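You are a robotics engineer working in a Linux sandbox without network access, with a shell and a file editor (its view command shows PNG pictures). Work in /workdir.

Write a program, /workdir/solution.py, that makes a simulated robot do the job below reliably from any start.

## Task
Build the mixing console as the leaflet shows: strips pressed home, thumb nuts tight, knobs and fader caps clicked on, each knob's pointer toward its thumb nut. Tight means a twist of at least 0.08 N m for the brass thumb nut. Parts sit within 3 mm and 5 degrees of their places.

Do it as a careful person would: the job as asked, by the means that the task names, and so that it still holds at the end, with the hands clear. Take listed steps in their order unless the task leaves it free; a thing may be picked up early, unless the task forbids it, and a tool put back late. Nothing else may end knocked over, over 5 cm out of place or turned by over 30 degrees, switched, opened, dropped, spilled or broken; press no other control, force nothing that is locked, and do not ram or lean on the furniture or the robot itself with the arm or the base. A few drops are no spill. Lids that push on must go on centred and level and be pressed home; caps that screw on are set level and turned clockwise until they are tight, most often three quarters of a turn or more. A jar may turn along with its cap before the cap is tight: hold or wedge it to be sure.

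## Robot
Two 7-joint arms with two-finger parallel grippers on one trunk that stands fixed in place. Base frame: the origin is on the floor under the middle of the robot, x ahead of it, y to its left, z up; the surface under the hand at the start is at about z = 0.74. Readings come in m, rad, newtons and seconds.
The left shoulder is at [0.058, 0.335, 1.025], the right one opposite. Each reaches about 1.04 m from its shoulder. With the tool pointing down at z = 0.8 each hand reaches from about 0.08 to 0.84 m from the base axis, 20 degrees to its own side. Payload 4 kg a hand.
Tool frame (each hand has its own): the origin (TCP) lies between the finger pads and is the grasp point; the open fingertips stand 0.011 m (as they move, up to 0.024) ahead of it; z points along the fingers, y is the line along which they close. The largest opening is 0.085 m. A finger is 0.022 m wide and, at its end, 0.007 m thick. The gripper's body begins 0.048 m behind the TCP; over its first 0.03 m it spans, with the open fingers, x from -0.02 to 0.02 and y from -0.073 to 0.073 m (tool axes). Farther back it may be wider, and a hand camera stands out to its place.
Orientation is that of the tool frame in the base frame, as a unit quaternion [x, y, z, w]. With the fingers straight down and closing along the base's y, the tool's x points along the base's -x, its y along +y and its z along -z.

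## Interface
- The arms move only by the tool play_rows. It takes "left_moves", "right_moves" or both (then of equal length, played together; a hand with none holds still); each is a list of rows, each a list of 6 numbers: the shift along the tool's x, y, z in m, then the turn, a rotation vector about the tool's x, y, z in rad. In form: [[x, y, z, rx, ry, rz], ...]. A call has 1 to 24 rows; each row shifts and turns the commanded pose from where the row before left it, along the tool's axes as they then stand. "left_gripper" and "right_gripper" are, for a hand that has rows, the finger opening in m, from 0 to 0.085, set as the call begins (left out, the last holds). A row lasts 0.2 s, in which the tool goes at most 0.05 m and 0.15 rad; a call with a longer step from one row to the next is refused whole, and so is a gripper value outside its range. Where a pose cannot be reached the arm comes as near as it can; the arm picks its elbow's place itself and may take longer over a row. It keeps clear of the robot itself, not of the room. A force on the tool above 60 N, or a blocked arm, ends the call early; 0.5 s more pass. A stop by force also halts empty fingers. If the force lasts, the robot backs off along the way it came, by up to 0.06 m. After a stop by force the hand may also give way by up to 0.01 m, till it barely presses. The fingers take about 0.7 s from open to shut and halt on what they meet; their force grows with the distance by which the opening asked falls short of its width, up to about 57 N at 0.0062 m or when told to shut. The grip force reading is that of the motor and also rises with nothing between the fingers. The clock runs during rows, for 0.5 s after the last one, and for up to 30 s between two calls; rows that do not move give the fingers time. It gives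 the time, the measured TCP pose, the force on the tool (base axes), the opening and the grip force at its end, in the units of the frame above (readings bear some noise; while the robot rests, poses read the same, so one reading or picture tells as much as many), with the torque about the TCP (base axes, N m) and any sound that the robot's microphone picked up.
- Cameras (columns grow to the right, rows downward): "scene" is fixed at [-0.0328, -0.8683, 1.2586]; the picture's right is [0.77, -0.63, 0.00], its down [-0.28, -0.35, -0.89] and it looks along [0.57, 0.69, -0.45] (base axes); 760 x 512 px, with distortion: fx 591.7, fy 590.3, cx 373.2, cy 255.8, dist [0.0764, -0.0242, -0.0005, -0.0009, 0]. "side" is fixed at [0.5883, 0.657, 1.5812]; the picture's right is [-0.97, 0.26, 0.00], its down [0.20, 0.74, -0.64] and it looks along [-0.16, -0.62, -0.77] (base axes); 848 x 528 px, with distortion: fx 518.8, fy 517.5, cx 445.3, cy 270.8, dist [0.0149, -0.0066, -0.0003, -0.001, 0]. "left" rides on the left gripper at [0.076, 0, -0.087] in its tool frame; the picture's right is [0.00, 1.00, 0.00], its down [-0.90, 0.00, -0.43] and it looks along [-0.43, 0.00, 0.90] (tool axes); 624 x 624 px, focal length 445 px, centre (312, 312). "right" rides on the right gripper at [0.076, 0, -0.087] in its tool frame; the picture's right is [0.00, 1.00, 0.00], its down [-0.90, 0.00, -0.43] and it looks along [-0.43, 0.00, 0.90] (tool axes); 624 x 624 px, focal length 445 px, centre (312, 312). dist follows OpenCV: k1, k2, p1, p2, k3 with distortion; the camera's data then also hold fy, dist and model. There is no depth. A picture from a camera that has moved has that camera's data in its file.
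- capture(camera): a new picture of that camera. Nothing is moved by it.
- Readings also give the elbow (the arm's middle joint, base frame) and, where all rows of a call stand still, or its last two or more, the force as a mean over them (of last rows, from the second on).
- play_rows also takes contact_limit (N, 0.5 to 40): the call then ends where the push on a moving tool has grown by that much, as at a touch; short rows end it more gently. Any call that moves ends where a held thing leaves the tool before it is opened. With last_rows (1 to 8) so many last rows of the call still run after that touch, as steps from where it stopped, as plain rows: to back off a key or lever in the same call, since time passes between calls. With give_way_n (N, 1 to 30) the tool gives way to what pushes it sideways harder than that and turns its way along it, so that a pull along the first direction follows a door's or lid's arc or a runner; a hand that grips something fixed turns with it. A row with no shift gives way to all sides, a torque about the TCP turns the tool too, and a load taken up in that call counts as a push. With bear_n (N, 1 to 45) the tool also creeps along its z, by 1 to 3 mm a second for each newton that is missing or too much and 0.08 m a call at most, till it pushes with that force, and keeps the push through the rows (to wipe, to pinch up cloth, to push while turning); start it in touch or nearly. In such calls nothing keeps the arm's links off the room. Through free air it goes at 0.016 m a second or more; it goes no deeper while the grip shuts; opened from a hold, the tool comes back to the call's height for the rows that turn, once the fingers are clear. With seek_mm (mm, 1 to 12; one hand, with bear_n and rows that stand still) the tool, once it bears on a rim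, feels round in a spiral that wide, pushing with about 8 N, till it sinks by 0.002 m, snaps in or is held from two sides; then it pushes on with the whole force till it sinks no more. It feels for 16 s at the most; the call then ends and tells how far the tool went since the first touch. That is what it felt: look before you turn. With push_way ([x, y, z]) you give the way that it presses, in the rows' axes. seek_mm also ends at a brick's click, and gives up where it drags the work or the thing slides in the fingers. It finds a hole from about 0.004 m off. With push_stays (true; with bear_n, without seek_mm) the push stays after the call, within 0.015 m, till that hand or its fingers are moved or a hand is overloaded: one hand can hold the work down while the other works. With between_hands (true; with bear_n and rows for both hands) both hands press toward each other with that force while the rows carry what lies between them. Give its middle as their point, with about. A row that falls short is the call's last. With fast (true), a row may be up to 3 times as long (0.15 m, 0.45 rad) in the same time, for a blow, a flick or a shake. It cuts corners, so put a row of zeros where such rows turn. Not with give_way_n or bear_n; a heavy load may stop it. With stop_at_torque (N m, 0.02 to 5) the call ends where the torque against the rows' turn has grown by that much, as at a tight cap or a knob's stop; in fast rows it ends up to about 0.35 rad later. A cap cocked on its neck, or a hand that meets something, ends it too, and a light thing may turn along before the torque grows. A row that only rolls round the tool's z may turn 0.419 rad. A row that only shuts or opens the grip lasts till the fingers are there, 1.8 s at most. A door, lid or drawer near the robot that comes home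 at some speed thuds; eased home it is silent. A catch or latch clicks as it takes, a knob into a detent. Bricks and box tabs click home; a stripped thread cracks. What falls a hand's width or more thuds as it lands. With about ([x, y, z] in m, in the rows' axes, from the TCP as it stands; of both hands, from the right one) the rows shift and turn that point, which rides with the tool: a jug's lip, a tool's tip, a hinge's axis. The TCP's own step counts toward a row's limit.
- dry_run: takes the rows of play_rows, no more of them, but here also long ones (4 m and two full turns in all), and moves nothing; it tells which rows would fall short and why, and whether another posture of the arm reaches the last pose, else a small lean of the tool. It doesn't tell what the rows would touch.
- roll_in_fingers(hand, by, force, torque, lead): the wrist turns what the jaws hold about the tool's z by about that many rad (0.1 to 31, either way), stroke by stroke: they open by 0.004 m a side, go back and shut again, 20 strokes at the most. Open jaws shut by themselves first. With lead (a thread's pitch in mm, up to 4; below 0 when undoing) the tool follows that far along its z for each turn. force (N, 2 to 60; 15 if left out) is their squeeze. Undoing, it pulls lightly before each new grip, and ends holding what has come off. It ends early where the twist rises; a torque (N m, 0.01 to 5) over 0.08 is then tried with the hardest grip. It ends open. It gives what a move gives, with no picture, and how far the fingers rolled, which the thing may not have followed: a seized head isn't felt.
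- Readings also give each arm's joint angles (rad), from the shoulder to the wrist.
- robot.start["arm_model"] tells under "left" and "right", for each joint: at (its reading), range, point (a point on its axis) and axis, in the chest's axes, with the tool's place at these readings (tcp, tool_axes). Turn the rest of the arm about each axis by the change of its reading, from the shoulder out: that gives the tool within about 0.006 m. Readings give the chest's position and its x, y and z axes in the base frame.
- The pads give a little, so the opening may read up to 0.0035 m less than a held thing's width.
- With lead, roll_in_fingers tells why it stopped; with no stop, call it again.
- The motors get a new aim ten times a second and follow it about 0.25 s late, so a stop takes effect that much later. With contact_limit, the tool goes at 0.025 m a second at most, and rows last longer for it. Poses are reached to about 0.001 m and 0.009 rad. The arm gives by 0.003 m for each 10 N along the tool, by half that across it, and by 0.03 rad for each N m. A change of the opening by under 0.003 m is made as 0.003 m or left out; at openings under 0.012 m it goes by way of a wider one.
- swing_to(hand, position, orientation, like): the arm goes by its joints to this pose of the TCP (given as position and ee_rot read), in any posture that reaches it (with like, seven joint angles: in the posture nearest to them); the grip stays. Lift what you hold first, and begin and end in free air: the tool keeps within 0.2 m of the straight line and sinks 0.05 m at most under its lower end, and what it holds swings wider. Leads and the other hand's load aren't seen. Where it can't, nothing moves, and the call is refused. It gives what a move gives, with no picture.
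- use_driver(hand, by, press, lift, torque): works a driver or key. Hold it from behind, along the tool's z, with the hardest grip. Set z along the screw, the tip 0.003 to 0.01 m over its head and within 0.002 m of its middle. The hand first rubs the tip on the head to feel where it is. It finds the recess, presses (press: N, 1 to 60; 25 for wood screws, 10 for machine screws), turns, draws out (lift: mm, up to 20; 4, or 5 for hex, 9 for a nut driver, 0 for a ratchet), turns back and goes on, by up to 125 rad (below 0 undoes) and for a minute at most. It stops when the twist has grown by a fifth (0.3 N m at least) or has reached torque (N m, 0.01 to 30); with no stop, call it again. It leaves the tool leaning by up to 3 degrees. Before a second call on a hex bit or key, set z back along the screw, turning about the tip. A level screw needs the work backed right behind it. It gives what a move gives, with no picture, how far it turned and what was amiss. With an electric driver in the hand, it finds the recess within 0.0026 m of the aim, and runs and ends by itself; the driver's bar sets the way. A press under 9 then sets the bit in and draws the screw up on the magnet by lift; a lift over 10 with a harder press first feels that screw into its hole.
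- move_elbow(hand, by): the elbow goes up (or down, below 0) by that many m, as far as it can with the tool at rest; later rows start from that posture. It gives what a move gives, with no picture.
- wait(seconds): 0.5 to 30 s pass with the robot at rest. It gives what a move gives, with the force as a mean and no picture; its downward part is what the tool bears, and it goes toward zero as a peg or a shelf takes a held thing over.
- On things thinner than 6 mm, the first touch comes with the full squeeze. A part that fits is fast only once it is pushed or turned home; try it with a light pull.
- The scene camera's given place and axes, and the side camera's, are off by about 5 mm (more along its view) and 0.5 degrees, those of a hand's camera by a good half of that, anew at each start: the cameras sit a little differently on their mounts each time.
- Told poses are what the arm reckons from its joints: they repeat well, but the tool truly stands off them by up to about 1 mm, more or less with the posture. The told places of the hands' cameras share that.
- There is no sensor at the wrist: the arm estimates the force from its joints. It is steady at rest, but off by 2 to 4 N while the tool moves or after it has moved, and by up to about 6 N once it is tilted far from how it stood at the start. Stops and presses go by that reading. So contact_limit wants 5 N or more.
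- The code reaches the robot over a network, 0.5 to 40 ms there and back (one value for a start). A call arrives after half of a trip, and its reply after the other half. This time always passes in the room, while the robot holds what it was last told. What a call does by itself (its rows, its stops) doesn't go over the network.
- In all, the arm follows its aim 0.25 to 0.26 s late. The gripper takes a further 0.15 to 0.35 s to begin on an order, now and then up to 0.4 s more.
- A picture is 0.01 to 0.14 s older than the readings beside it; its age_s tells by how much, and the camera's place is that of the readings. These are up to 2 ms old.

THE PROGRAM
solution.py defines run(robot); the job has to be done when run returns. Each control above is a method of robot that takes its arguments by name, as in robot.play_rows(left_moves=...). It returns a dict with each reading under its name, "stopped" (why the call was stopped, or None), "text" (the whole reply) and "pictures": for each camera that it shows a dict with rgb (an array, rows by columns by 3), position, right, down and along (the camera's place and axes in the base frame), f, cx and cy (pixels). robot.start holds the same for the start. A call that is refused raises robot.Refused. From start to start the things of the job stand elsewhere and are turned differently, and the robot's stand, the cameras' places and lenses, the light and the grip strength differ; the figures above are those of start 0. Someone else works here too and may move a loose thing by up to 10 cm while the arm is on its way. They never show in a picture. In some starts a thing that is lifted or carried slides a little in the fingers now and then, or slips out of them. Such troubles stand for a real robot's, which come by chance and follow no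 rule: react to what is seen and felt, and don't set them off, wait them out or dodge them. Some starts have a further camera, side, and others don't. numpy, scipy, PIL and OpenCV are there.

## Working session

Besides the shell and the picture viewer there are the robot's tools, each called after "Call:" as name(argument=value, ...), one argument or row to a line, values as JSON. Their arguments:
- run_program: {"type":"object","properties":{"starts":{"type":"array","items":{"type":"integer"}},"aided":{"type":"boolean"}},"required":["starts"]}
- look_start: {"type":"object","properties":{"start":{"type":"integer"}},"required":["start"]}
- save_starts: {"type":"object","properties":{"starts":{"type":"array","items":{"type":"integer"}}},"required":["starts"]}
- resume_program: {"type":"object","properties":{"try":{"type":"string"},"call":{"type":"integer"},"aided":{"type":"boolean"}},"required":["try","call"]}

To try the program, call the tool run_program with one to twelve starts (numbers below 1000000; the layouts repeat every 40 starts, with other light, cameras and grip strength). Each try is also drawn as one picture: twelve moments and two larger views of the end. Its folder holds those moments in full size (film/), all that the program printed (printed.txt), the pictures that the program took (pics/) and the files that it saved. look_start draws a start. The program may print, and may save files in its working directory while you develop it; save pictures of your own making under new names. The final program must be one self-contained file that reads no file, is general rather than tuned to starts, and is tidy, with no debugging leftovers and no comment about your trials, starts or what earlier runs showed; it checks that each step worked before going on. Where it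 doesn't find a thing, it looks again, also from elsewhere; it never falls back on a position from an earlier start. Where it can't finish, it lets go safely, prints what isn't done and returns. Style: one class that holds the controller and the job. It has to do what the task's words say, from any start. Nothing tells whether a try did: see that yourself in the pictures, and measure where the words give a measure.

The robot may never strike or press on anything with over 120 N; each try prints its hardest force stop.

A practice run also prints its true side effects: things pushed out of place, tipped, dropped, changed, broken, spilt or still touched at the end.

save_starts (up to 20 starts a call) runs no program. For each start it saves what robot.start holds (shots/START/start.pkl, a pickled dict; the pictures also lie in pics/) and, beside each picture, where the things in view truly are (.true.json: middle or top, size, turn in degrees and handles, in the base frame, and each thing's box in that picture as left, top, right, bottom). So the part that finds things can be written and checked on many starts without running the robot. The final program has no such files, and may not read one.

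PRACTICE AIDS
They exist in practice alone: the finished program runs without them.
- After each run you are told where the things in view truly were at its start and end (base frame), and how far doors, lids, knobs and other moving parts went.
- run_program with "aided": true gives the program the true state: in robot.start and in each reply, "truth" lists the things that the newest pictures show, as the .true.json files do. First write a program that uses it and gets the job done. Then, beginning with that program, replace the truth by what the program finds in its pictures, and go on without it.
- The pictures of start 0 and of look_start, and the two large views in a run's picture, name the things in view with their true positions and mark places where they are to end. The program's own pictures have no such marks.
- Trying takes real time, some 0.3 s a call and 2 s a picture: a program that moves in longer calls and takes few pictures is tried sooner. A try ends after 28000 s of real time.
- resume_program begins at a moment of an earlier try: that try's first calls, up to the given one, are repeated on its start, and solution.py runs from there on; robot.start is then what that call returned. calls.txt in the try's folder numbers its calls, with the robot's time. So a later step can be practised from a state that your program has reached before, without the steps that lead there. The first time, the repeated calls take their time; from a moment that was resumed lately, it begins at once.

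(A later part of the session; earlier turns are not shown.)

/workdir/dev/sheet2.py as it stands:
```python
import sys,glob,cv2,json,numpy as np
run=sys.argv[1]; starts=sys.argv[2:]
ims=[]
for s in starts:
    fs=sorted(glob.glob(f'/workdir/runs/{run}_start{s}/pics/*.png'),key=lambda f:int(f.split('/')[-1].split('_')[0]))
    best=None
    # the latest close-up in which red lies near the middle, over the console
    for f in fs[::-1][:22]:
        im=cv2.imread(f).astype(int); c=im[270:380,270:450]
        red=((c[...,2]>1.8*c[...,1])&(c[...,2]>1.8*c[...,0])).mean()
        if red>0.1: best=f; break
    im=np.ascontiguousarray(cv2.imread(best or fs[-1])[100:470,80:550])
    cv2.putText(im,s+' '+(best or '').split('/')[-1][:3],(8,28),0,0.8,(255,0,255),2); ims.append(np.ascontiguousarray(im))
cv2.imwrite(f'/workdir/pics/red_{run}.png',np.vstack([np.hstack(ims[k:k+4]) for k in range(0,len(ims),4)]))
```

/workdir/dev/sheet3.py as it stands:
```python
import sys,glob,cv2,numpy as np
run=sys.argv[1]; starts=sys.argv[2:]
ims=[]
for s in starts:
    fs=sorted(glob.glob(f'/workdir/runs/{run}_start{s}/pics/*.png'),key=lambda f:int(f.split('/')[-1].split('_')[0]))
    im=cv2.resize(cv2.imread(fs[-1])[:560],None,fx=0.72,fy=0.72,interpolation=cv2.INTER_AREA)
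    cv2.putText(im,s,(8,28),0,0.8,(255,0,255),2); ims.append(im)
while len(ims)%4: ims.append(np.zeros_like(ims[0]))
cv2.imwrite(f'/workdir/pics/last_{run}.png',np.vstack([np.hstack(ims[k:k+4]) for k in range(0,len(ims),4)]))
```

```bash
cd /workdir; sed -n 1,195p src/a_shapes.py
```

```text
"""Builds the mixing console: strips, thumb nuts, large knobs, small knobs, fader caps.

Every thing is a small set of boxes and cylinders.  These shapes serve to find the things in
the hand cameras' pictures, to measure their poses from their edges, and to keep the hands clear.
"""
from functools import lru_cache, reduce
from itertools import combinations, islice, product
from types import SimpleNamespace

import cv2
import numpy as np
from scipy.ndimage import maximum_filter1d
from scipy.signal import detrend
from scipy.spatial.transform import Rotation
from scipy.stats import theilslopes

MM = 0.001
TABLE_Z = 0.74
UP = np.array([0.0, 0.0, 1.0])
HANDS = ("left", "right")

TABLE, RED, YELLOW, GREEN, BLUE, GREY, WOOD, DARK, BLACK, WHITE, BRASS, STEEL, MIRROR, PAPER, HAND = range(15)
COLOURS = {RED: "red", YELLOW: "yellow", GREEN: "green", BLUE: "blue"}
# Brightness, red/green and blue/green of each paint, as logarithms relative to the table top.
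TONES = np.array([
    [0.0, 0.0, 0.0], [-0.7, 0.9, 0.15], [-0.2, 0.0, -0.7], [-0.7, -0.68, -0.17], [-0.7, -0.5, 0.7],
    [-0.1, -0.12, 0.27], [-0.7, 0.2, 0.05], [-1.0, -0.12, 0.27], [-1.7, -0.1, 0.25],
    [0.1, -0.12, 0.25], [-0.3, 0.15, -0.75], [-0.3, -0.1, 0.22], [-0.4, -0.05, 0.1],
    [0.1, -0.12, 0.25], [-1.7, -0.1, 0.25]])

# The console's frame: x across the bays, y toward the studs.  A strip's frame has the same axes.
BAY_X = {RED: -90.0, YELLOW: -48.0, GREEN: -6.0, BLUE: 36.0}
STRIP_Y, STRIP_Z, TAB_Y = 9.25, 10.0, -23.0
PLATE_TOP = 43.2
DECK_Z = TABLE_Z + (STRIP_Z + PLATE_TOP) * MM
STRIP_LIE = np.radians(84)
STEPS = ("strip", "nut", "large knob", "small knob", "cap")
SEATS = list(product(STEPS, COLOURS))
# Per small part: its place along the strip, the height of its underside there, its width, its height.
PARTS = {
    "nut": SimpleNamespace(y=76.0, z=43.3, width=20.4, height=15.0),
    "large knob": SimpleNamespace(y=41.2, z=45.0, width=22.0, height=17.8),
    "small knob": SimpleNamespace(y=9.0, z=45.0, width=16.0, height=17.8),
    "cap": SimpleNamespace(y=-67.0, z=44.5, width=14.0, height=15.8),
}
LEAFLET_WIDTH, LEAFLET_LEAN = 0.42, 0.44


# Poses and shapes

def rotation(vector):
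    return cv2.Rodrigues(np.array(vector, float))[0]


def rotation_vector(matrix):
    return Rotation.from_matrix(matrix).as_rotvec()


def yawed(angle):
    return rotation(UP * angle)


def unit(vector):
    return vector / np.maximum(np.linalg.norm(vector, axis=-1, keepdims=True), 1e-12)


def wrapped(angle):
    return (angle + np.pi) % (2 * np.pi) - np.pi


def pose(axes=np.eye(3), origin=(0.0, 0.0, 0.0)):
    matrix = np.eye(4)
    matrix[:3, :3], matrix[:3, 3] = axes, origin
    return matrix


def shifted(frame, shift):
    return pose(frame[:3, :3], frame[:3, 3] + shift)


def inverse(frame):
    return pose(frame[:3, :3].T, -frame[:3, :3].T @ frame[:3, 3])


def apply(frame, points):
    return points @ frame[:3, :3].T + frame[:3, 3]


def box(x, y, z, paint, is_round=False):
    """A solid from its ranges in mm: centre, half sizes, whether it is round about z, paint."""
    ranges = np.array([x, y, z], float) * MM
    return [*ranges.mean(1), *np.ptp(ranges, axis=1) / 2, is_round, paint]


def around(middle, size):
    return middle - size / 2, middle + size / 2


def disc(x, y, diameter, z, paint):
    return box(around(x, diameter), around(y, diameter), z, paint, True)


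def console_solids():
    solids = [box((-112, 112), (-101, 101.7), (0, 49.9), DARK), box((58.1, 112), (-81.1, 99.7), (50, 53), GREY),
              box((-126, -112), (-104, 104.5), (0, 57), WOOD), box((112, 126), (-104, 104.5), (0, 57), WOOD)]
    for y in (40.3, 76.4):
        solids += [box((62, 108), around(y, 29.8), (53, 55.1), BLACK),
                   box((64.7, 105.2), around(y, 24.4), (55.1, 55.3), WHITE)]
    for colour, x in BAY_X.items():
        solids += [box(around(x, 35.1), (-71.75, 59.75), (49.9, 50), BLACK),
                   box(around(x, 36.3), (-98.9, -84.55), (50, 50.5), colour),
                   disc(x, STRIP_Y + PARTS["nut"].y, 5.8, (50, 63), STEEL)]
    return solids


def strip_solids(colour):
    solids = [box(around(0, 33), (-79.4, 48.6), (0, 40.4), MIRROR),
              box(around(0, 41.1), (-90, 90), (40.4, PLATE_TOP), GREY),
              box((-20.65, -15.45), (-90.15, 60.2), (PLATE_TOP, PLATE_TOP + 0.2), colour),
              box((15.45, 20.65), (-90.15, 60.2), (PLATE_TOP, PLATE_TOP + 0.2), colour),
              box(around(0, 6.4), around(TAB_Y, 23), (PLATE_TOP, 64.7), colour),
              box(around(0, 2.3), (-85, -41), (PLATE_TOP, PLATE_TOP + 0.2), BLACK),
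              box(around(0, 7.8), around(PARTS["cap"].y, 13.9), (PLATE_TOP, 44.6), BLACK),
              box(around(0, 3), around(PARTS["cap"].y, 8), (44.6, 53), MIRROR)]
    return solids + [disc(0, PARTS[kind].y, 6, (PLATE_TOP, 55), MIRROR) for kind in ("large knob", "small knob")]


def part_solids(kind, colour):
    width, top = PARTS[kind].width, PARTS[kind].height
    if kind == "nut":
        return [disc(0, 0, width, (2.6, top - 0.3), BRASS), disc(0, 0, 14, (0, 2.6), BRASS),
                disc(0, 0, 6.2, (-0.05, top), BLACK)]
    mark = BLACK if colour == YELLOW else WHITE
    if kind == "cap":
        return [box(around(0, width), around(0, 23.8), (0, top), colour),
                box(around(0, 12.4), around(0, 2), (top, top + 0.2), mark),
                box(around(0, 3.6), around(0, 8.6), (-0.05, 0), BLACK)]
    return [disc(0, 0, width, (0, top - 1.2), colour), disc(0, 0, width - 0.8, (top - 1.2, top), colour),
            box(around(0, 2), (0.8, width / 2 - 0.6), (top, top + 0.4), mark), disc(0, 0, 6.2, (-0.05, 0), BLACK)]


def leaflet_solids():
    """The board, and in steps the stand behind it."""
    return [box(around(0, LEAFLET_WIDTH / MM), (38 * step, 38 * step + 38), (18 * step, 297 - 32 * step), PAPER)
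            for step in range(6)]


def tip_reach(opening):
    """How far the fingertips stand ahead of the tool's origin."""
    return (np.sqrt(57.15 ** 2 - (opening / MM / 2 - 5.8) ** 2) - 32.8) * MM


def hand_solids(opening):
    tip, inner = tip_reach(opening) / MM, opening / MM / 2
    solids = [box((-20, 20), around(0, max(132, 2 * inner + 62)), (-78, -48), HAND),
              disc(0, 0, 92, (-150, -68), HAND), disc(0, 0, 100, (-310, -150), HAND),
              disc(0, 0, 160, (-235, -165), HAND), box((30, 98), (-23, 23), (-125, -87), HAND)]
    for low, high, thick, half in ((0, 6, 8.5, 11), (6, 20, 12.5, 11), (20, 37, 17, 13.5),
                                   (37, 48, 31, 13.5), (48, tip + 48, 33, 19.5)):
        solids += [box((-half, half), (side * inner, side * (inner + thick)), (tip - high, tip - low), HAND)
                   for side in (-1, 1)]
    return solids


def outline_samples(solids, spacing):
    """Points on the solids' rims and edges, with the edges' directions."""
    points, tangents = [], []
    for solid in solids:
        centre, half = solid[:3], solid[3:6]
        levels = (-1, 1) if half[2] > 0.75 * MM else (1,)
        if solid[6]:
            angles = np.linspace(0, 2 * np.pi, max(12, int(2 * np.pi * half[0] / spacing)), endpoint=False)
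            cos, sin, one = np.cos(angles), np.sin(angles), np.ones_like(angles)
            points += [centre + half * np.c_[cos, sin, level * one] for level in levels]
            tangents += [np.c_[-sin, cos, 0 * one]] * len(levels)
            continue
        for axis in range(3 if len(levels) == 2 else 2):
            count = max(1, int(2 * half[axis] / spacing))
            run = np.outer((np.arange(count) + 0.5) * 2 / count - 1, np.eye(3)[axis])
            for signs in product((-1, 1), (-1, 1) if axis == 2 else levels):
                points.append(centre + half * (run + np.insert(signs, axis, 0)))
                tangents.append(np.tile(np.eye(3)[axis], (count, 1)))
    return np.vstack(points), np.vstack(tangents)


def surface_samples(solids):
    """Points all over the solids' surfaces, closer together on thin solids."""
    points = []
    for solid in solids:
        half = solid[3:6]
        spacing = np.clip(np.sort(half)[1] * 0.6, 5 * MM, 18 * MM)
        grid = np.array(list(product(*(np.linspace(-1, 1, int(np.ceil(2 * h / spacing)) + 1) for h in half))))
        grid = grid[np.abs(grid).max(1) > 0.999]
        if solid[6]:
            grid[:, :2] = unit(grid[:, :2]) * np.abs(grid[:, :2]).max(1, keepdims=True)
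```

Call:
run_program(
  starts=[7002,7045,7088,7133,7176,7219,7264,7307,7350,7395,7437,7479],
  aided=false,
)

```text
start 7002: the program ran to its end; ended at 1540 s after 591 calls; force stops 0; side effects: none; picture: runs/046_start7002/film.png
truly, at the start (base frame, m): console frame middle [0.51, -0.039, 0.772], turned -97.0 degrees; red channel strip middle [0.698, -0.373, 0.76], turned 28.0 degrees; yellow channel strip middle [0.562, 0.143, 0.772], turned -93.0 degrees; green channel strip middle [0.646, 0.215, 0.772], turned -92.0 degrees; blue channel strip middle [0.567, -0.218, 0.772], turned -92.0 degrees; brass thumb nut middle [0.584, -0.357, 0.747], turned -64.0 degrees; brass thumb nut middle [0.352, -0.14, 0.747], turned 180.0 degrees; brass thumb nut middle [0.37, 0.265, 0.747], turned 120.0 degrees; brass thumb nut middle [0.71, 0.292, 0.747], turned -107.0 degrees; large red knob middle [0.498, 0.214, 0.749], turned -119.0 degrees; large yellow knob middle [0.7, -0.207, 0.749], turned 23.0 degrees; large green knob middle [0.516, -0.537, 0.749], turned -180.0 degrees; large blue knob middle [0.683, 0.046, 0.749], turned -29.0 degrees; small red knob middle [0.58, 0.313, 0.749], turned -147.0 degrees; small yellow knob middle [0.368, -0.426, 0.749], turned 28.0 degrees; small green knob middle [0.447, -0.505, 0.749], turned 67.0 degrees
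truly, at the end (base frame, m): console frame middle [0.51, -0.039, 0.772], turned -97.0 degrees; red channel strip middle [0.53, 0.049, 0.783], turned -97.0 degrees; yellow channel strip middle [0.524, 0.007, 0.783], turned -98.0 degrees; green channel strip middle [0.519, -0.035, 0.783], turned -97.0 degrees; blue channel strip middle [0.513, -0.076, 0.783], turned -98.0 degrees; brass thumb nut middle [0.589, -0.086, 0.801], turned -159.0 degrees; brass thumb nut middle [0.605, 0.039, 0.801], turned 87.0 degrees; brass thumb nut middle [0.594, -0.045, 0.801], turned 25.0 degrees; brass thumb nut middle [0.6, -0.003, 0.801], turned 156.0 degrees; large red knob middle [0.57, 0.043, 0.804], turned -97.0 degrees; large yellow knob middle [0.565, 0.001, 0.804], turned -97.0 degrees; large green knob middle [0.56, -0.04, 0.804], turned -98.0 degrees; large blue knob middle [0.554, -0.082, 0.804], turned -98.0 degrees; small red knob middle [0.539, 0.048, 0.804], turned -97.0 degrees; small yellow knob middle [0.533, 0.006, 0.804], turned -96.0 degrees; small green knob middle [0.528, -0.036, 0.804], turned -96.0 degrees
The console is built.

start 7045: the program ran to its end; ended at 1544 s after 610 calls; force stops 0; side effects: none; picture: runs/046_start7045/film.png
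truly, at the start (base frame, m): console frame middle [0.563, -0.041, 0.772], turned -87.0 degrees; red channel strip middle [0.646, -0.298, 0.76], turned 86.0 degrees; yellow channel strip middle [0.627, 0.139, 0.772], turned -89.0 degrees; green channel strip middle [0.724, 0.22, 0.76], turned 89.0 degrees; blue channel strip middle [0.57, -0.221, 0.772], turned -94.0 degrees; brass thumb nut middle [0.82, -0.451, 0.747], turned -79.0 degrees; brass thumb nut middle [0.494, -0.311, 0.747], turned 62.0 degrees; brass thumb nut middle [0.763, 0.458, 0.747], turned 104.0 degrees; brass thumb nut middle [0.703, 0.463, 0.747], turned 100.0 degrees; large red knob middle [0.574, 0.404, 0.749], turned 120.0 degrees; large yellow knob middle [0.59, -0.478, 0.749], turned 30.0 degrees; large green knob middle [0.586, -0.389, 0.749], turned -157.0 degrees; large blue knob middle [0.582, 0.216, 0.749], turned -40.0 degrees; small red knob middle [0.382, 0.331, 0.749], turned -164.0 degrees; small yellow knob middle [0.431, -0.378, 0.749], turned 31.0 degrees; small green knob middle [0.483, -0.4, 0.749], turned -20.0 degrees
truly, at the end (base frame, m): console frame middle [0.563, -0.041, 0.772], turned -87.0 degrees; red channel strip middle [0.567, 0.049, 0.783], turned -87.0 degrees; yellow channel strip middle [0.569, 0.007, 0.783], turned -87.0 degrees; green channel strip middle [0.571, -0.035, 0.783], turned -87.0 degrees; blue channel strip middle [0.574, -0.077, 0.783], turned -87.0 degrees; brass thumb nut middle [0.65, -0.072, 0.801], turned -164.0 degrees; brass thumb nut middle [0.642, 0.054, 0.801], turned -21.0 degrees; brass thumb nut middle [0.647, -0.03, 0.801], turned 20.0 degrees; brass thumb nut middle [0.645, 0.012, 0.801], turned 14.0 degrees; large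 red knob middle [0.608, 0.052, 0.804], turned -87.0 degrees; large yellow knob middle [0.61, 0.01, 0.804], turned -87.0 degrees; large green knob middle [0.612, -0.032, 0.804], turned -87.0 degrees; large blue knob middle [0.615, -0.074, 0.804], turned -87.0 degrees; small red knob middle [0.576, 0.05, 0.804], turned -86.0 degrees; small yellow knob middle [0.578, 0.008, 0.804], turned -87.0 degrees; small green knob middle [0.58, -0.034, 0.804], turned -85.0 degrees
The console is built.

start 7088: the program ran to its end; ended at 1584 s after 612 calls; force stops 0; side effects: none; picture: runs/046_start7088/film.png
truly, at the start (base frame, m): console frame middle [0.58, 0.016, 0.772], turned -88.0 degrees; red channel strip middle [0.736, 0.004, 0.76], turned 3.0 degrees; yellow channel strip middle [0.455, 0.259, 0.76], turned 176.0 degrees; green channel strip middle [0.618, 0.315, 0.76], turned -161.0 degrees; blue channel strip middle [0.557, -0.164, 0.76], turned 91.0 degrees; brass thumb nut middle [0.507, -0.297, 0.747], turned 25.0 degrees; brass thumb nut middle [0.488, -0.503, 0.747], turned -42.0 degrees; brass thumb nut middle [0.694, 0.186, 0.747], turned -140.0 degrees; brass thumb nut middle [0.717, 0.316, 0.747], turned -24.0 degrees; large red knob middle [0.744, 0.231, 0.749], turned -109.0 degrees; large yellow knob middle [0.78, -0.394, 0.749], turned 10.0 degrees; large green knob middle [0.677, -0.48, 0.749], turned -3.0 degrees; large blue knob middle [0.751, 0.456, 0.749], turned 108.0 degrees; small red knob middle [0.665, 0.53, 0.749], turned 126.0 degrees; small yellow knob middle [0.696, -0.199, 0.749], turned -29.0 degrees; small green knob middle [0.386, -0.34, 0.749], turned 2.0 degrees
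truly, at the end (base frame, m): console frame middle [0.58, 0.016, 0.772], turned -88.0 degrees; red channel strip middle [0.585, 0.106, 0.783], turned -88.0 degrees; yellow channel strip middle [0.587, 0.064, 0.783], turned -88.0 degrees; green channel strip middle [0.588, 0.022, 0.783], turned -88.0 degrees; blue channel strip middle [0.59, -0.02, 0.783], turned -88.0 degrees; brass thumb nut middle [0.664, 0.025, 0.801], turned -63.0 degrees; brass thumb nut middle [0.666, -0.017, 0.801], turned -124.0 degrees; brass thumb nut middle [0.661, 0.109, 0.801], turned 136.0 degrees; brass thumb nut middle [0.663, 0.067, 0.801], turned -112.0 degrees; large red knob middle [0.626, 0.108, 0.804], turned -88.0 degrees; large yellow knob middle [0.628, 0.066, 0.804], turned -88.0 degrees; large green knob middle [0.629, 0.024, 0.804], turned -87.0 degrees; large blue knob middle [0.631, -0.018, 0.804], turned -88.0 degrees; small red knob middle [0.594, 0.106, 0.804], turned -87.0 degrees; small yellow knob middle [0.596, 0.065, 0.804], turned -88.0 degrees; small green knob middle [0.597, 0.023, 0.804], turned -86.0 degrees
The console is built.

start 7133: the program ran to its end; ended at 1647 s after 670 calls; force stops 0; side effects: none; picture: runs/046_start7133/film.png
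truly, at the start (base frame, m): console frame middle [0.524, 0.049, 0.772], turned -82.0 degrees; red channel strip middle [0.599, -0.185, 0.76], turned 86.0 degrees; yellow channel strip middle [0.524, 0.254, 0.772], turned -94.0 degrees; green channel strip middle [0.806, 0.332, 0.76], turned -92.0 degrees; blue channel strip middle [0.463, -0.353, 0.76], turned 145.0 degrees; brass thumb nut middle [0.677, -0.047, 0.747], turned 64.0 degrees; brass thumb nut middle [0.631, -0.374, 0.747], turned -136.0 degrees; brass thumb nut middle [0.343, 0.473, 0.747], turned 120.0 degrees; brass thumb nut middle [0.428, 0.332, 0.747], turned 12.0 degrees; large red knob middle [0.514, 0.409, 0.749], turned 79.0 degrees; large yellow knob middle [0.404, -0.225, 0.749], turned 36.0 degrees; large green knob middle [0.643, -0.299, 0.749], turned -154.0 degrees; large blue knob middle [0.699, 0.132, 0.749], turned 47.0 degrees; small red knob middle [0.352, 0.335, 0.749], turned 22.0 degrees; small yellow knob middle [0.827, -0.216, 0.749], turned 42.0 degrees; small green knob middle [0.596, -0.12, 0.749], turned -158.0 degrees
truly, at the end (base frame, m): console frame middle [0.524, 0.049, 0.772], turned -82.0 degrees; red channel strip middle [0.519, 0.139, 0.783], turned -82.0 degrees; yellow channel strip middle [0.525, 0.098, 0.783], turned -82.0 degrees; green channel strip middle [0.532, 0.056, 0.783], turned -82.0 degrees; blue channel strip middle [0.538, 0.015, 0.783], turned -82.0 degrees; brass thumb nut middle [0.594, 0.15, 0.801], turned -15.0 degrees; brass thumb nut middle [0.613, 0.026, 0.801], turned 141.0 degrees; brass thumb nut middle [0.607, 0.067, 0.801], turned 38.0 degrees; brass thumb nut middle [0.601, 0.109, 0.801], turned -67.0 degrees; large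 red knob middle [0.56, 0.145, 0.804], turned -82.0 degrees; large yellow knob middle [0.566, 0.104, 0.804], turned -83.0 degrees; large green knob middle [0.572, 0.062, 0.804], turned -82.0 degrees; large blue knob middle [0.578, 0.021, 0.804], turned -81.0 degrees; small red knob middle [0.528, 0.141, 0.804], turned -81.0 degrees; small yellow knob middle [0.534, 0.099, 0.804], turned -81.0 degrees; small green knob middle [0.54, 0.058, 0.804], turned -80.0 degrees
The console is built.

start 7176: the program ran to its end; ended at 1642 s after 666 calls; force stops 0; side effects: none; picture: runs/046_start7176/film.png
truly, at the start (base frame, m): console frame middle [0.537, -0.114, 0.772], turned 175.0 degrees; red channel strip middle [0.732, -0.359, 0.772], turned -90.0 degrees; yellow channel strip middle [0.582, 0.075, 0.76], turned -74.0 degrees; green channel strip middle [0.589, 0.192, 0.772], turned -98.0 degrees; blue channel strip middle [0.676, -0.279, 0.772], turned -94.0 degrees; brass thumb nut middle [0.746, -0.574, 0.747], turned 128.0 degrees; brass thumb nut middle [0.651, -0.462, 0.747], turned -106.0 degrees; brass thumb nut middle [0.639, 0.288, 0.747], turned 95.0 degrees; brass thumb nut middle [0.688, 0.255, 0.747], turned -75.0 degrees; large red knob middle [0.731, 0.258, 0.749], turned -70.0 degrees; large yellow knob middle [0.578, -0.393, 0.749], turned -83.0 degrees; large green knob middle [0.484, -0.295, 0.749], turned -109.0 degrees; large blue knob middle [0.88, 0.211, 0.749], turned -34.0 degrees; small red knob middle [0.747, -0.083, 0.749], turned -115.0 degrees; small yellow knob middle [0.826, -0.307, 0.749], turned 154.0 degrees; small green knob middle [0.737, -0.147, 0.749], turned -21.0 degrees
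truly, at the end (base frame, m): console frame middle [0.536, -0.114, 0.772], turned 175.0 degrees; red channel strip middle [0.625, -0.13, 0.783], turned 175.0 degrees; yellow channel strip middle [0.584, -0.126, 0.783], turned 175.0 degrees; green channel strip middle [0.542, -0.123, 0.783], turned 175.0 degrees; blue channel strip middle [0.5, -0.119, 0.783], turned 175.0 degrees; brass thumb nut middle [0.577, -0.202, 0.801], turned -51.0 degrees; brass thumb nut middle [0.619, -0.206, 0.801], turned 70.0 degrees; brass thumb nut middle [0.493, -0.195, 0.801], turned -87.0 degrees; brass thumb nut middle [0.535, -0.198, 0.801], turned 103.0 degrees; large red knob middle [0.622, -0.171, 0.804], turned 175.0 degrees; large yellow knob middle [0.58, -0.167, 0.804], turned 175.0 degrees; large green knob middle [0.538, -0.164, 0.804], turned 175.0 degrees; large blue knob middle [0.496, -0.16, 0.804], turned 175.0 degrees; small red knob middle [0.625, -0.139, 0.804], turned 175.0 degrees; small yellow knob middle [0.583, -0.135, 0.804], turned 175.0 degrees; small green knob middle [0.541, -0.132, 0.804], turned 174.0 degrees
The console is built.

start 7219: the program ran to its end; ended at 1513 s after 604 calls; force stops 0; side effects: none; picture: runs/046_start7219/film.png
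truly, at the start (base frame, m): console frame middle [0.572, 0.014, 0.772], turned -16.0 degrees; red channel strip middle [0.619, -0.263, 0.772], turned -97.0 degrees; yellow channel strip middle [0.582, 0.198, 0.772], turned -90.0 degrees; green channel strip middle [0.62, 0.259, 0.772], turned -89.0 degrees; blue channel strip middle [0.597, -0.189, 0.772], turned -95.0 degrees; brass thumb nut middle [0.505, -0.46, 0.747], turned 151.0 degrees; brass thumb nut middle [0.434, -0.262, 0.747], turned 137.0 degrees; brass thumb nut middle [0.716, 0.462, 0.747], turned -47.0 degrees; brass thumb nut middle [0.657, 0.409, 0.747], turned 169.0 degrees; large red knob middle [0.679, 0.334, 0.749], turned -4.0 degrees; large yellow knob middle [0.434, -0.183, 0.749], turned 9.0 degrees; large green knob middle [0.434, -0.331, 0.749], turned -42.0 degrees; large blue knob middle [0.623, 0.476, 0.749], turned 103.0 degrees; small red knob middle [0.536, 0.528, 0.749], turned -22.0 degrees; small yellow knob middle [0.497, -0.357, 0.749], turned 48.0 degrees; small green knob middle [0.781, -0.471, 0.749], turned 176.0 degrees
truly, at the end (base frame, m): console frame middle [0.572, 0.014, 0.772], turned -16.0 degrees; red channel strip middle [0.488, 0.047, 0.783], turned -16.0 degrees; yellow channel strip middle [0.528, 0.036, 0.783], turned -16.0 degrees; green channel strip middle [0.569, 0.024, 0.783], turned -16.0 degrees; blue channel strip middle [0.609, 0.013, 0.783], turned -16.0 degrees; brass thumb nut middle [0.63, 0.086, 0.801], turned 132.0 degrees; brass thumb nut middle [0.508, 0.12, 0.801], turned 125.0 degrees; brass thumb nut middle [0.589, 0.097, 0.801], turned -61.0 degrees; brass thumb nut middle [0.549, 0.109, 0.801], turned 154.0 degrees; large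 red knob middle [0.499, 0.086, 0.804], turned -16.0 degrees; large yellow knob middle [0.539, 0.075, 0.804], turned -15.0 degrees; large green knob middle [0.579, 0.064, 0.804], turned -15.0 degrees; large blue knob middle [0.62, 0.052, 0.804], turned -16.0 degrees; small red knob middle [0.49, 0.056, 0.804], turned -16.0 degrees; small yellow knob middle [0.531, 0.044, 0.804], turned -15.0 degrees; small green knob middle [0.571, 0.033, 0.804], turned -16.0 degrees
thumb nut of the blue strip: the nut has slipped
The console is built.

start 7264: the program ran to its end; ended at 1576 s after 645 calls; force stops 0; side effects: none; picture: runs/046_start7264/film.png
truly, at the start (base frame, m): console frame middle [0.516, -0.086, 0.772], turned -95.0 degrees; red channel strip middle [0.408, -0.289, 0.76], turned -101.0 degrees; yellow channel strip middle [0.475, 0.122, 0.772], turned -92.0 degrees; green channel strip middle [0.549, 0.212, 0.772], turned -89.0 degrees; blue channel strip middle [0.597, -0.421, 0.76], turned -96.0 degrees; brass thumb nut middle [0.453, -0.472, 0.747], turned -163.0 degrees; brass thumb nut middle [0.805, -0.219, 0.747], turned -71.0 degrees; brass thumb nut middle [0.694, 0.422, 0.747], turned 119.0 degrees; brass thumb nut middle [0.401, 0.27, 0.747], turned 167.0 degrees; large red knob middle [0.484, 0.327, 0.749], turned -30.0 degrees; large yellow knob middle [0.707, -0.134, 0.749], turned 108.0 degrees; large green knob middle [0.729, -0.189, 0.749], turned 22.0 degrees; large blue knob middle [0.649, 0.276, 0.749], turned 72.0 degrees; small red knob middle [0.523, 0.401, 0.749], turned -108.0 degrees; small yellow knob middle [0.442, -0.406, 0.749], turned 58.0 degrees; small green knob middle [0.655, -0.247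, 0.749], turned -89.0 degrees
truly, at the end (base frame, m): console frame middle [0.516, -0.086, 0.772], turned -95.0 degrees; red channel strip middle [0.532, 0.003, 0.783], turned -95.0 degrees; yellow channel strip middle [0.528, -0.039, 0.782], turned -95.0 degrees; green channel strip middle [0.525, -0.081, 0.783], turned -94.0 degrees; blue channel strip middle [0.521, -0.123, 0.783], turned -95.0 degrees; brass thumb nut middle [0.6, -0.087, 0.801], turned 104.0 degrees; brass thumb nut middle [0.607, -0.003, 0.801], turned -164.0 degrees; brass thumb nut middle [0.597, -0.129, 0.801], turned 24.0 degrees; brass thumb nut middle [0.604, -0.045, 0.801], turned 74.0 degrees; large red knob middle [0.572, 0.0, 0.804], turned -95.0 degrees; large yellow knob middle [0.569, -0.043, 0.804], turned -95.0 degrees; large green knob middle [0.566, -0.084, 0.804], turned -94.0 degrees; large blue knob middle [0.562, -0.126, 0.804], turned -94.0 degrees; small red knob middle [0.541, 0.002, 0.804], turned -94.0 degrees; small yellow knob middle [0.537, -0.04, 0.804], turned -94.0 degrees; small green knob middle [0.534, -0.081, 0.804], turned -94.0 degrees
The console is built.

start 7307: the program ran to its end; ended at 1579 s after 603 calls; force stops 0; side effects: none; picture: runs/046_start7307/film.png
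truly, at the start (base frame, m): console frame middle [0.541, -0.04, 0.772], turned -90.0 degrees; red channel strip middle [0.766, -0.358, 0.76], turned -144.0 degrees; yellow channel strip middle [0.514, 0.138, 0.76], turned 91.0 degrees; green channel strip middle [0.579, 0.252, 0.772], turned -70.0 degrees; blue channel strip middle [0.51, -0.215, 0.76], turned -96.0 degrees; brass thumb nut middle [0.408, -0.339, 0.747], turned -34.0 degrees; brass thumb nut middle [0.377, -0.242, 0.747], turned 66.0 degrees; brass thumb nut middle [0.619, 0.407, 0.747], turned 164.0 degrees; brass thumb nut middle [0.516, 0.432, 0.747], turned 42.0 degrees; large red knob middle [0.57, 0.333, 0.749], turned -19.0 degrees; large yellow knob middle [0.69, -0.541, 0.749], turned 70.0 degrees; large green knob middle [0.578, -0.355, 0.749], turned 157.0 degrees; large blue knob middle [0.375, 0.139, 0.749], turned -40.0 degrees; small red knob middle [0.446, 0.305, 0.749], turned 165.0 degrees; small yellow knob middle [0.537, -0.285, 0.749], turned 138.0 degrees; small green knob middle [0.51, -0.389, 0.749], turned 163.0 degrees
truly, at the end (base frame, m): console frame middle [0.542, -0.04, 0.772], turned -90.0 degrees; red channel strip middle [0.55, 0.05, 0.783], turned -90.0 degrees; yellow channel strip middle [0.55, 0.008, 0.783], turned -90.0 degrees; green channel strip middle [0.55, -0.034, 0.783], turned -90.0 degrees; blue channel strip middle [0.55, -0.076, 0.783], turned -90.0 degrees; brass thumb nut middle [0.626, -0.034, 0.801], turned -121.0 degrees; brass thumb nut middle [0.626, 0.05, 0.801], turned -19.0 degrees; brass thumb nut middle [0.626, 0.008, 0.801], turned 73.0 degrees; brass thumb nut middle [0.626, -0.076, 0.801], turned -47.0 degrees; large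 red knob middle [0.591, 0.049, 0.804], turned -90.0 degrees; large yellow knob middle [0.591, 0.007, 0.804], turned -90.0 degrees; large green knob middle [0.591, -0.034, 0.804], turned -89.0 degrees; large blue knob middle [0.591, -0.077, 0.804], turned -89.0 degrees; small red knob middle [0.559, 0.05, 0.804], turned -91.0 degrees; small yellow knob middle [0.559, 0.008, 0.804], turned -90.0 degrees; small green knob middle [0.559, -0.034, 0.804], turned -88.0 degrees
The console is built.

start 7350: the program ran to its end; ended at 1474 s after 557 calls; force stops 0; side effects: none; picture: runs/046_start7350/film.png
truly, at the start (base frame, m): console frame middle [0.449, 0.111, 0.772], turned -179.0 degrees; red channel strip middle [0.548, -0.156, 0.772], turned -94.0 degrees; yellow channel strip middle [0.508, 0.288, 0.772], turned -90.0 degrees; green channel strip middle [0.727, 0.401, 0.76], turned -97.0 degrees; blue channel strip middle [0.648, -0.058, 0.772], turned -88.0 degrees; brass thumb nut middle [0.429, -0.131, 0.747], turned 86.0 degrees; brass thumb nut middle [0.586, -0.423, 0.747], turned -141.0 degrees; brass thumb nut middle [0.54, 0.395, 0.747], turned 25.0 degrees; brass thumb nut middle [0.35, 0.623, 0.747], turned -135.0 degrees; large red knob middle [0.496, 0.362, 0.749], turned 50.0 degrees; large yellow knob middle [0.611, -0.26, 0.749], turned 51.0 degrees; large green knob middle [0.531, -0.246, 0.749], turned -147.0 degrees; large blue knob middle [0.692, 0.477, 0.749], turned 66.0 degrees; small red knob middle [0.535, 0.554, 0.749], turned -164.0 degrees; small yellow knob middle [0.727, 0.009, 0.749], turned -20.0 degrees; small green knob middle [0.446, -0.298, 0.749], turned 145.0 degrees
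truly, at the end (base frame, m): console frame middle [0.449, 0.111, 0.772], turned -180.0 degrees; red channel strip middle [0.539, 0.104, 0.783], turned -180.0 degrees; yellow channel strip middle [0.497, 0.103, 0.783], turned -179.0 degrees; green channel strip middle [0.455, 0.103, 0.783], turned -180.0 degrees; blue channel strip middle [0.413, 0.103, 0.783], turned -180.0 degrees; brass thumb nut middle [0.54, 0.028, 0.801], turned -91.0 degrees; brass thumb nut middle [0.456, 0.027, 0.801], turned 41.0 degrees; brass thumb nut middle [0.498, 0.027, 0.801], turned -153.0 degrees; brass thumb nut middle [0.414, 0.027, 0.801], turned 47.0 degrees; large red knob middle [0.54, 0.063, 0.804], turned 180.0 degrees; large yellow knob middle [0.498, 0.062, 0.804], turned 180.0 degrees; large green knob middle [0.455, 0.062, 0.804], turned -180.0 degrees; large blue knob middle [0.413, 0.062, 0.804], turned -179.0 degrees; small red knob middle [0.539, 0.095, 0.804], turned -179.0 degrees; small yellow knob middle [0.497, 0.094, 0.804], turned -179.0 degrees; small green knob middle [0.455, 0.094, 0.804], turned -179.0 degrees
The console is built.

start 7395: the program ran to its end; ended at 1626 s after 660 calls; force stops 0; side effects: none; picture: runs/046_start7395/film.png
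truly, at the start (base frame, m): console frame middle [0.619, 0.006, 0.772], turned -86.0 degrees; red channel strip middle [0.515, -0.255, 0.76], turned 86.0 degrees; yellow channel strip middle [0.628, 0.178, 0.772], turned -90.0 degrees; green channel strip middle [0.633, 0.267, 0.772], turned -86.0 degrees; blue channel strip middle [0.626, -0.166, 0.772], turned -91.0 degrees; brass thumb nut middle [0.686, -0.329, 0.747], turned -130.0 degrees; brass thumb nut middle [0.794, -0.277, 0.747], turned 12.0 degrees; brass thumb nut middle [0.81, 0.244, 0.747], turned -141.0 degrees; brass thumb nut middle [0.7, 0.39, 0.747], turned 37.0 degrees; large red knob middle [0.649, 0.526, 0.749], turned -142.0 degrees; large yellow knob middle [0.526, -0.37, 0.749], turned -39.0 degrees; large green knob middle [0.823, -0.39, 0.749], turned -11.0 degrees; large blue knob middle [0.444, 0.24, 0.749], turned 31.0 degrees; small red knob middle [0.4, 0.312, 0.749], turned -108.0 degrees; small yellow knob middle [0.635, -0.468, 0.749], turned -29.0 degrees; small green knob middle [0.624, -0.422, 0.749], turned 131.0 degrees
truly, at the end (base frame, m): console frame middle [0.597, 0.004, 0.772], turned -86.0 degrees; red channel strip middle [0.599, 0.094, 0.783], turned -86.0 degrees; yellow channel strip middle [0.602, 0.053, 0.783], turned -86.0 degrees; green channel strip middle [0.605, 0.011, 0.783], turned -86.0 degrees; blue channel strip middle [0.608, -0.031, 0.783], turned -86.0 degrees; brass thumb nut middle [0.675, 0.1, 0.801], turned 138.0 degrees; brass thumb nut middle [0.684, -0.026, 0.801], turned -74.0 degrees; brass thumb nut middle [0.678, 0.058, 0.801], turned 134.0 degrees; brass thumb nut middle [0.681, 0.016, 0.801], turned -48.0 degrees; large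 red knob middle [0.64, 0.097, 0.804], turned -86.0 degrees; large yellow knob middle [0.643, 0.055, 0.804], turned -87.0 degrees; large green knob middle [0.646, 0.013, 0.804], turned -86.0 degrees; large blue knob middle [0.649, -0.028, 0.804], turned -86.0 degrees; small red knob middle [0.608, 0.095, 0.804], turned -85.0 degrees; small yellow knob middle [0.611, 0.053, 0.804], turned -86.0 degrees; small green knob middle [0.614, 0.011, 0.804], turned -86.0 degrees
The console is built.

start 7437: the program ran to its end; ended at 1720 s after 712 calls; force stops 0; side effects: none; picture: runs/046_start7437/film.png
truly, at the start (base frame, m): console frame middle [0.695, 0.028, 0.772], turned 0.0 degrees; red channel strip middle [0.638, -0.21, 0.772], turned -87.0 degrees; yellow channel strip middle [0.666, 0.223, 0.772], turned -86.0 degrees; green channel strip middle [0.766, 0.5, 0.76], turned 5.0 degrees; blue channel strip middle [0.616, -0.132, 0.772], turned -81.0 degrees; brass thumb nut middle [0.771, -0.2, 0.747], turned 99.0 degrees; brass thumb nut middle [0.764, -0.286, 0.747], turned -153.0 degrees; brass thumb nut middle [0.613, 0.566, 0.747], turned -112.0 degrees; brass thumb nut middle [0.62, 0.382, 0.747], turned -99.0 degrees; large red knob middle [0.81, 0.233, 0.749], turned -135.0 degrees; large yellow knob middle [0.577, -0.288, 0.749], turned 50.0 degrees; large green knob middle [0.692, -0.285, 0.749], turned 125.0 degrees; large blue knob middle [0.466, 0.211, 0.749], turned 99.0 degrees; small red knob middle [0.644, 0.283, 0.749], turned 41.0 degrees; small yellow knob middle [0.905, -0.228, 0.749], turned 4.0 degrees; small green knob middle [0.45, -0.26, 0.749], turned -107.0 degrees
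truly, at the end (base frame, m): console frame middle [0.655, 0.042, 0.772], turned -1.0 degrees; red channel strip middle [0.566, 0.052, 0.783], turned -1.0 degrees; yellow channel strip middle [0.608, 0.052, 0.783], turned -1.0 degrees; green channel strip middle [0.65, 0.051, 0.783], turned -1.0 degrees; blue channel strip middle [0.692, 0.05, 0.783], turned -1.0 degrees; brass thumb nut middle [0.567, 0.128, 0.801], turned 102.0 degrees; brass thumb nut middle [0.693, 0.126, 0.801], turned -151.0 degrees; brass thumb nut middle [0.651, 0.127, 0.801], turned -112.0 degrees; brass thumb nut middle [0.609, 0.128, 0.801], turned -97.0 degrees; large red knob middle [0.566, 0.093, 0.804], turned -1.0 degrees; large yellow knob middle [0.608, 0.093, 0.804], turned -1.0 degrees; large green knob middle [0.65, 0.092, 0.804], turned -1.0 degrees; large blue knob middle [0.692, 0.091, 0.804], turned -2.0 degrees; small red knob middle [0.566, 0.061, 0.804], turned -1.0 degrees; small yellow knob middle [0.608, 0.061, 0.804], turned -2.0 degrees; small green knob middle [0.65, 0.06, 0.804], turned -3.0 degrees
The console is built.

start 7479: the program ran to its end; ended at 1573 s after 619 calls; force stops 0; side effects: none; picture: runs/046_start7479/film.png
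truly, at the start (base frame, m): console frame middle [0.463, -0.03, 0.772], turned -89.0 degrees; red channel strip middle [0.41, -0.387, 0.76], turned 81.0 degrees; yellow channel strip middle [0.526, 0.137, 0.772], turned -91.0 degrees; green channel strip middle [0.496, 0.225, 0.76], turned -82.0 degrees; blue channel strip middle [0.554, -0.231, 0.772], turned -103.0 degrees; brass thumb nut middle [0.683, -0.369, 0.747], turned 51.0 degrees; brass thumb nut middle [0.327, -0.172, 0.747], turned 56.0 degrees; brass thumb nut middle [0.54, 0.522, 0.747], turned 160.0 degrees; brass thumb nut middle [0.592, 0.432, 0.747], turned -133.0 degrees; large red knob middle [0.376, 0.359, 0.749], turned 67.0 degrees; large yellow knob middle [0.616, -0.045, 0.749], turned -37.0 degrees; large green knob middle [0.544, -0.547, 0.749], turned 88.0 degrees; large blue knob middle [0.623, 0.372, 0.749], turned 143.0 degrees; small red knob middle [0.64, 0.139, 0.749], turned 176.0 degrees; small yellow knob middle [0.56, -0.49, 0.749], turned -161.0 degrees; small green knob middle [0.443, -0.297, 0.749], turned 2.0 degrees
truly, at the end (base frame, m): console frame middle [0.463, -0.03, 0.772], turned -89.0 degrees; red channel strip middle [0.47, 0.06, 0.783], turned -89.0 degrees; yellow channel strip middle [0.471, 0.018, 0.783], turned -89.0 degrees; green channel strip middle [0.472, -0.024, 0.783], turned -89.0 degrees; blue channel strip middle [0.472, -0.066, 0.783], turned -89.0 degrees; brass thumb nut middle [0.548, -0.023, 0.801], turned -36.0 degrees; brass thumb nut middle [0.546, 0.061, 0.801], turned -35.0 degrees; brass thumb nut middle [0.548, -0.065, 0.801], turned 74.0 degrees; brass thumb nut middle [0.547, 0.019, 0.801], turned 140.0 degrees; large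 red knob middle [0.511, 0.061, 0.804], turned -89.0 degrees; large yellow knob middle [0.512, 0.019, 0.804], turned -90.0 degrees; large green knob middle [0.513, -0.023, 0.804], turned -89.0 degrees; large blue knob middle [0.513, -0.066, 0.804], turned -89.0 degrees; small red knob middle [0.479, 0.06, 0.804], turned -89.0 degrees; small yellow knob middle [0.48, 0.018, 0.804], turned -90.0 degrees; small green knob middle [0.481, -0.024, 0.804], turned -88.0 degrees
blue strip: the strip has slipped
The console is built.
```

```bash
cd /workdir; cat dev/chk.py; python3 dev/chk.py <<'E'
7002 510 -39 -97  530 49 -97 524 7 -98 519 -35 -97 513 -76 -98  589 -86 605 39 594 -45 600 -3  570 43 -97 565 1 -97 560 -40 -98 554 -82 -98 539 48 -97 533 6 -96 528 -36 -96
7045 563 -41 -87  567 49 -87 569 7 -87 571 -35 -87 574 -77 -87  650 -72 642 54 647 -30 645 12  608 52 -87 610 10 -87 612 -32 -87 615 -74 -87 576 50 -86 578 8 -87 580 -34 -85
7088 580 16 -88  585 106 -88 587 64 -88 588 22 -88 590 -20 -88  664 25 666 -17 661 109 663 67  626 108 -88 628 66 -88 629 24 -87 631 -18 -88 594 106 -87 596 65 -88 597 23 -86
7133 524 49 -82  519 139 -82 525 98 -82 532 56 -82 538 15 -82  594 150 613 26 607 67 601 109  560 145 -82 566 104 -83 572 62 -82 578 21 -81 528 141 -81 534 99 -81 540 58 -80
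7176 536 -114 175  625 -130 175 584 -126 175 542 -123 175 500 -119 175  577 -202 619 -206 493 -195 535 -198  622 -171 175 580 -167 175 538 -164 175 496 -160 175 625 -139 175 583 -135 175 541 -132 174
7219 572 14 -16  488 47 -16 528 36 -16 569 24 -16 609 13 -16  630 86 508 120 589 97 549 109  499 86 -16 539 75 -15 579 64 -15 620 52 -16 490 56 -16 531 44 -15 571 33 -16
7264 516 -86 -95  532 3 -95 528 -39 -95 525 -81 -94 521 -123 -95  600 -87 607 -3 597 -129 604 -45  572 0 -95 569 -43 -95 566 -84 -94 562 -126 -94 541 2 -94 537 -40 -94 534 -81 -94
7307 542 -40 -90  550 50 -90 550 8 -90 550 -34 -90 550 -76 -90  626 -34 626 50 626 8 626 -76  591 49 -90 591 7 -90 591 -34 -89 591 -77 -89 559 50 -91 559 8 -90 559 -34 -88
7350 449 111 -180  539 104 -180 497 103 -179 455 103 -180 413 103 -180  540 28 456 27 498 27 414 27  540 63 180 498 62 180 455 62 -180 413 62 -179 539 95 -179 497 94 -179 455 94 -179
7395 597 4 -86  599 94 -86 602 53 -86 605 11 -86 608 -31 -86  675 100 684 -26 678 58 681 16  640 97 -86 643 55 -87 646 13 -86 649 -28 -86 608 95 -85 611 53 -86 614 11 -86
7437 655 42 -1  566 52 -1 608 52 -1 650 51 -1 692 50 -1  567 128 693 126 651 127 609 128  566 93 -1 608 93 -1 650 92 -1 692 91 -2 566 61 -1 608 61 -2 650 60 -3
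7479 463 -30 -89  470 60 -89 471 18 -89 472 -24 -89 472 -66 -89  548 -23 546 61 548 -65 547 19  511 61 -89 512 19 -90 513 -23 -89 513 -66 -89 479 60 -89 480 18 -90 481 -24 -88
E
S="7002 7045 7088 7133 7176 7219 7264 7307 7350 7395 7437 7479"; python3 dev/sheet3.py 046 $S; python3 dev/sheet2.py 046 $S; cmp solution.py dev/solution_046.py && echo same
```

```text
import sys,numpy as np
# per line: start, console x y yaw, then x y yaw of 4 strips, x y of 4 nuts, x y yaw of 4 large and 3 small knobs (mm, degrees)
BX=[-90,-48,-6,36]
for line in sys.stdin:
    v=[float(t) for t in line.split()]
    if not v: continue
    s,c,yaw,v=int(v[0]),np.array(v[1:3]),v[3],v[4:]
    st,nu,kn=np.reshape(v[:12],(4,3)),np.reshape(v[12:20],(4,2)),np.reshape(v[20:],(7,3))
    def err(a):
        R=np.array([[np.cos(a),-np.sin(a)],[np.sin(a),np.cos(a)]]); L=lambda p:(p-c)@R
        n=L(nu); n=n[np.argsort(n[:,0])]
        e=np.vstack([L(st[:,:2])-[[x,9] for x in BX],n-[[x,85] for x in BX],L(kn[:4,:2])-[[x,50.2] for x in BX],L(kn[4:,:2])-[[x,18] for x in BX[:3]]])
        return np.linalg.norm(e,axis=1).max()
    print(s,'worst place %.1f mm'%err(np.radians(yaw)),'worst turn %.0f deg'%np.abs(np.r_[st[:,2],kn[:,2]]-yaw).max())
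7002 worst place 1.9 mm worst turn 1 deg
7045 worst place 1.4 mm worst turn 2 deg
7088 worst place 1.1 mm worst turn 2 deg
7133 worst place 1.6 mm worst turn 2 deg
7176 worst place 1.5 mm worst turn 1 deg
7219 worst place 1.1 mm worst turn 1 deg
7264 worst place 2.0 mm worst turn 1 deg
7307 worst place 1.6 mm worst turn 2 deg
7350 worst place 2.4 mm worst turn 360 deg
7395 worst place 0.8 mm worst turn 1 deg
7437 worst place 1.0 mm worst turn 2 deg
7479 worst place 1.2 mm worst turn 1 deg
same
```

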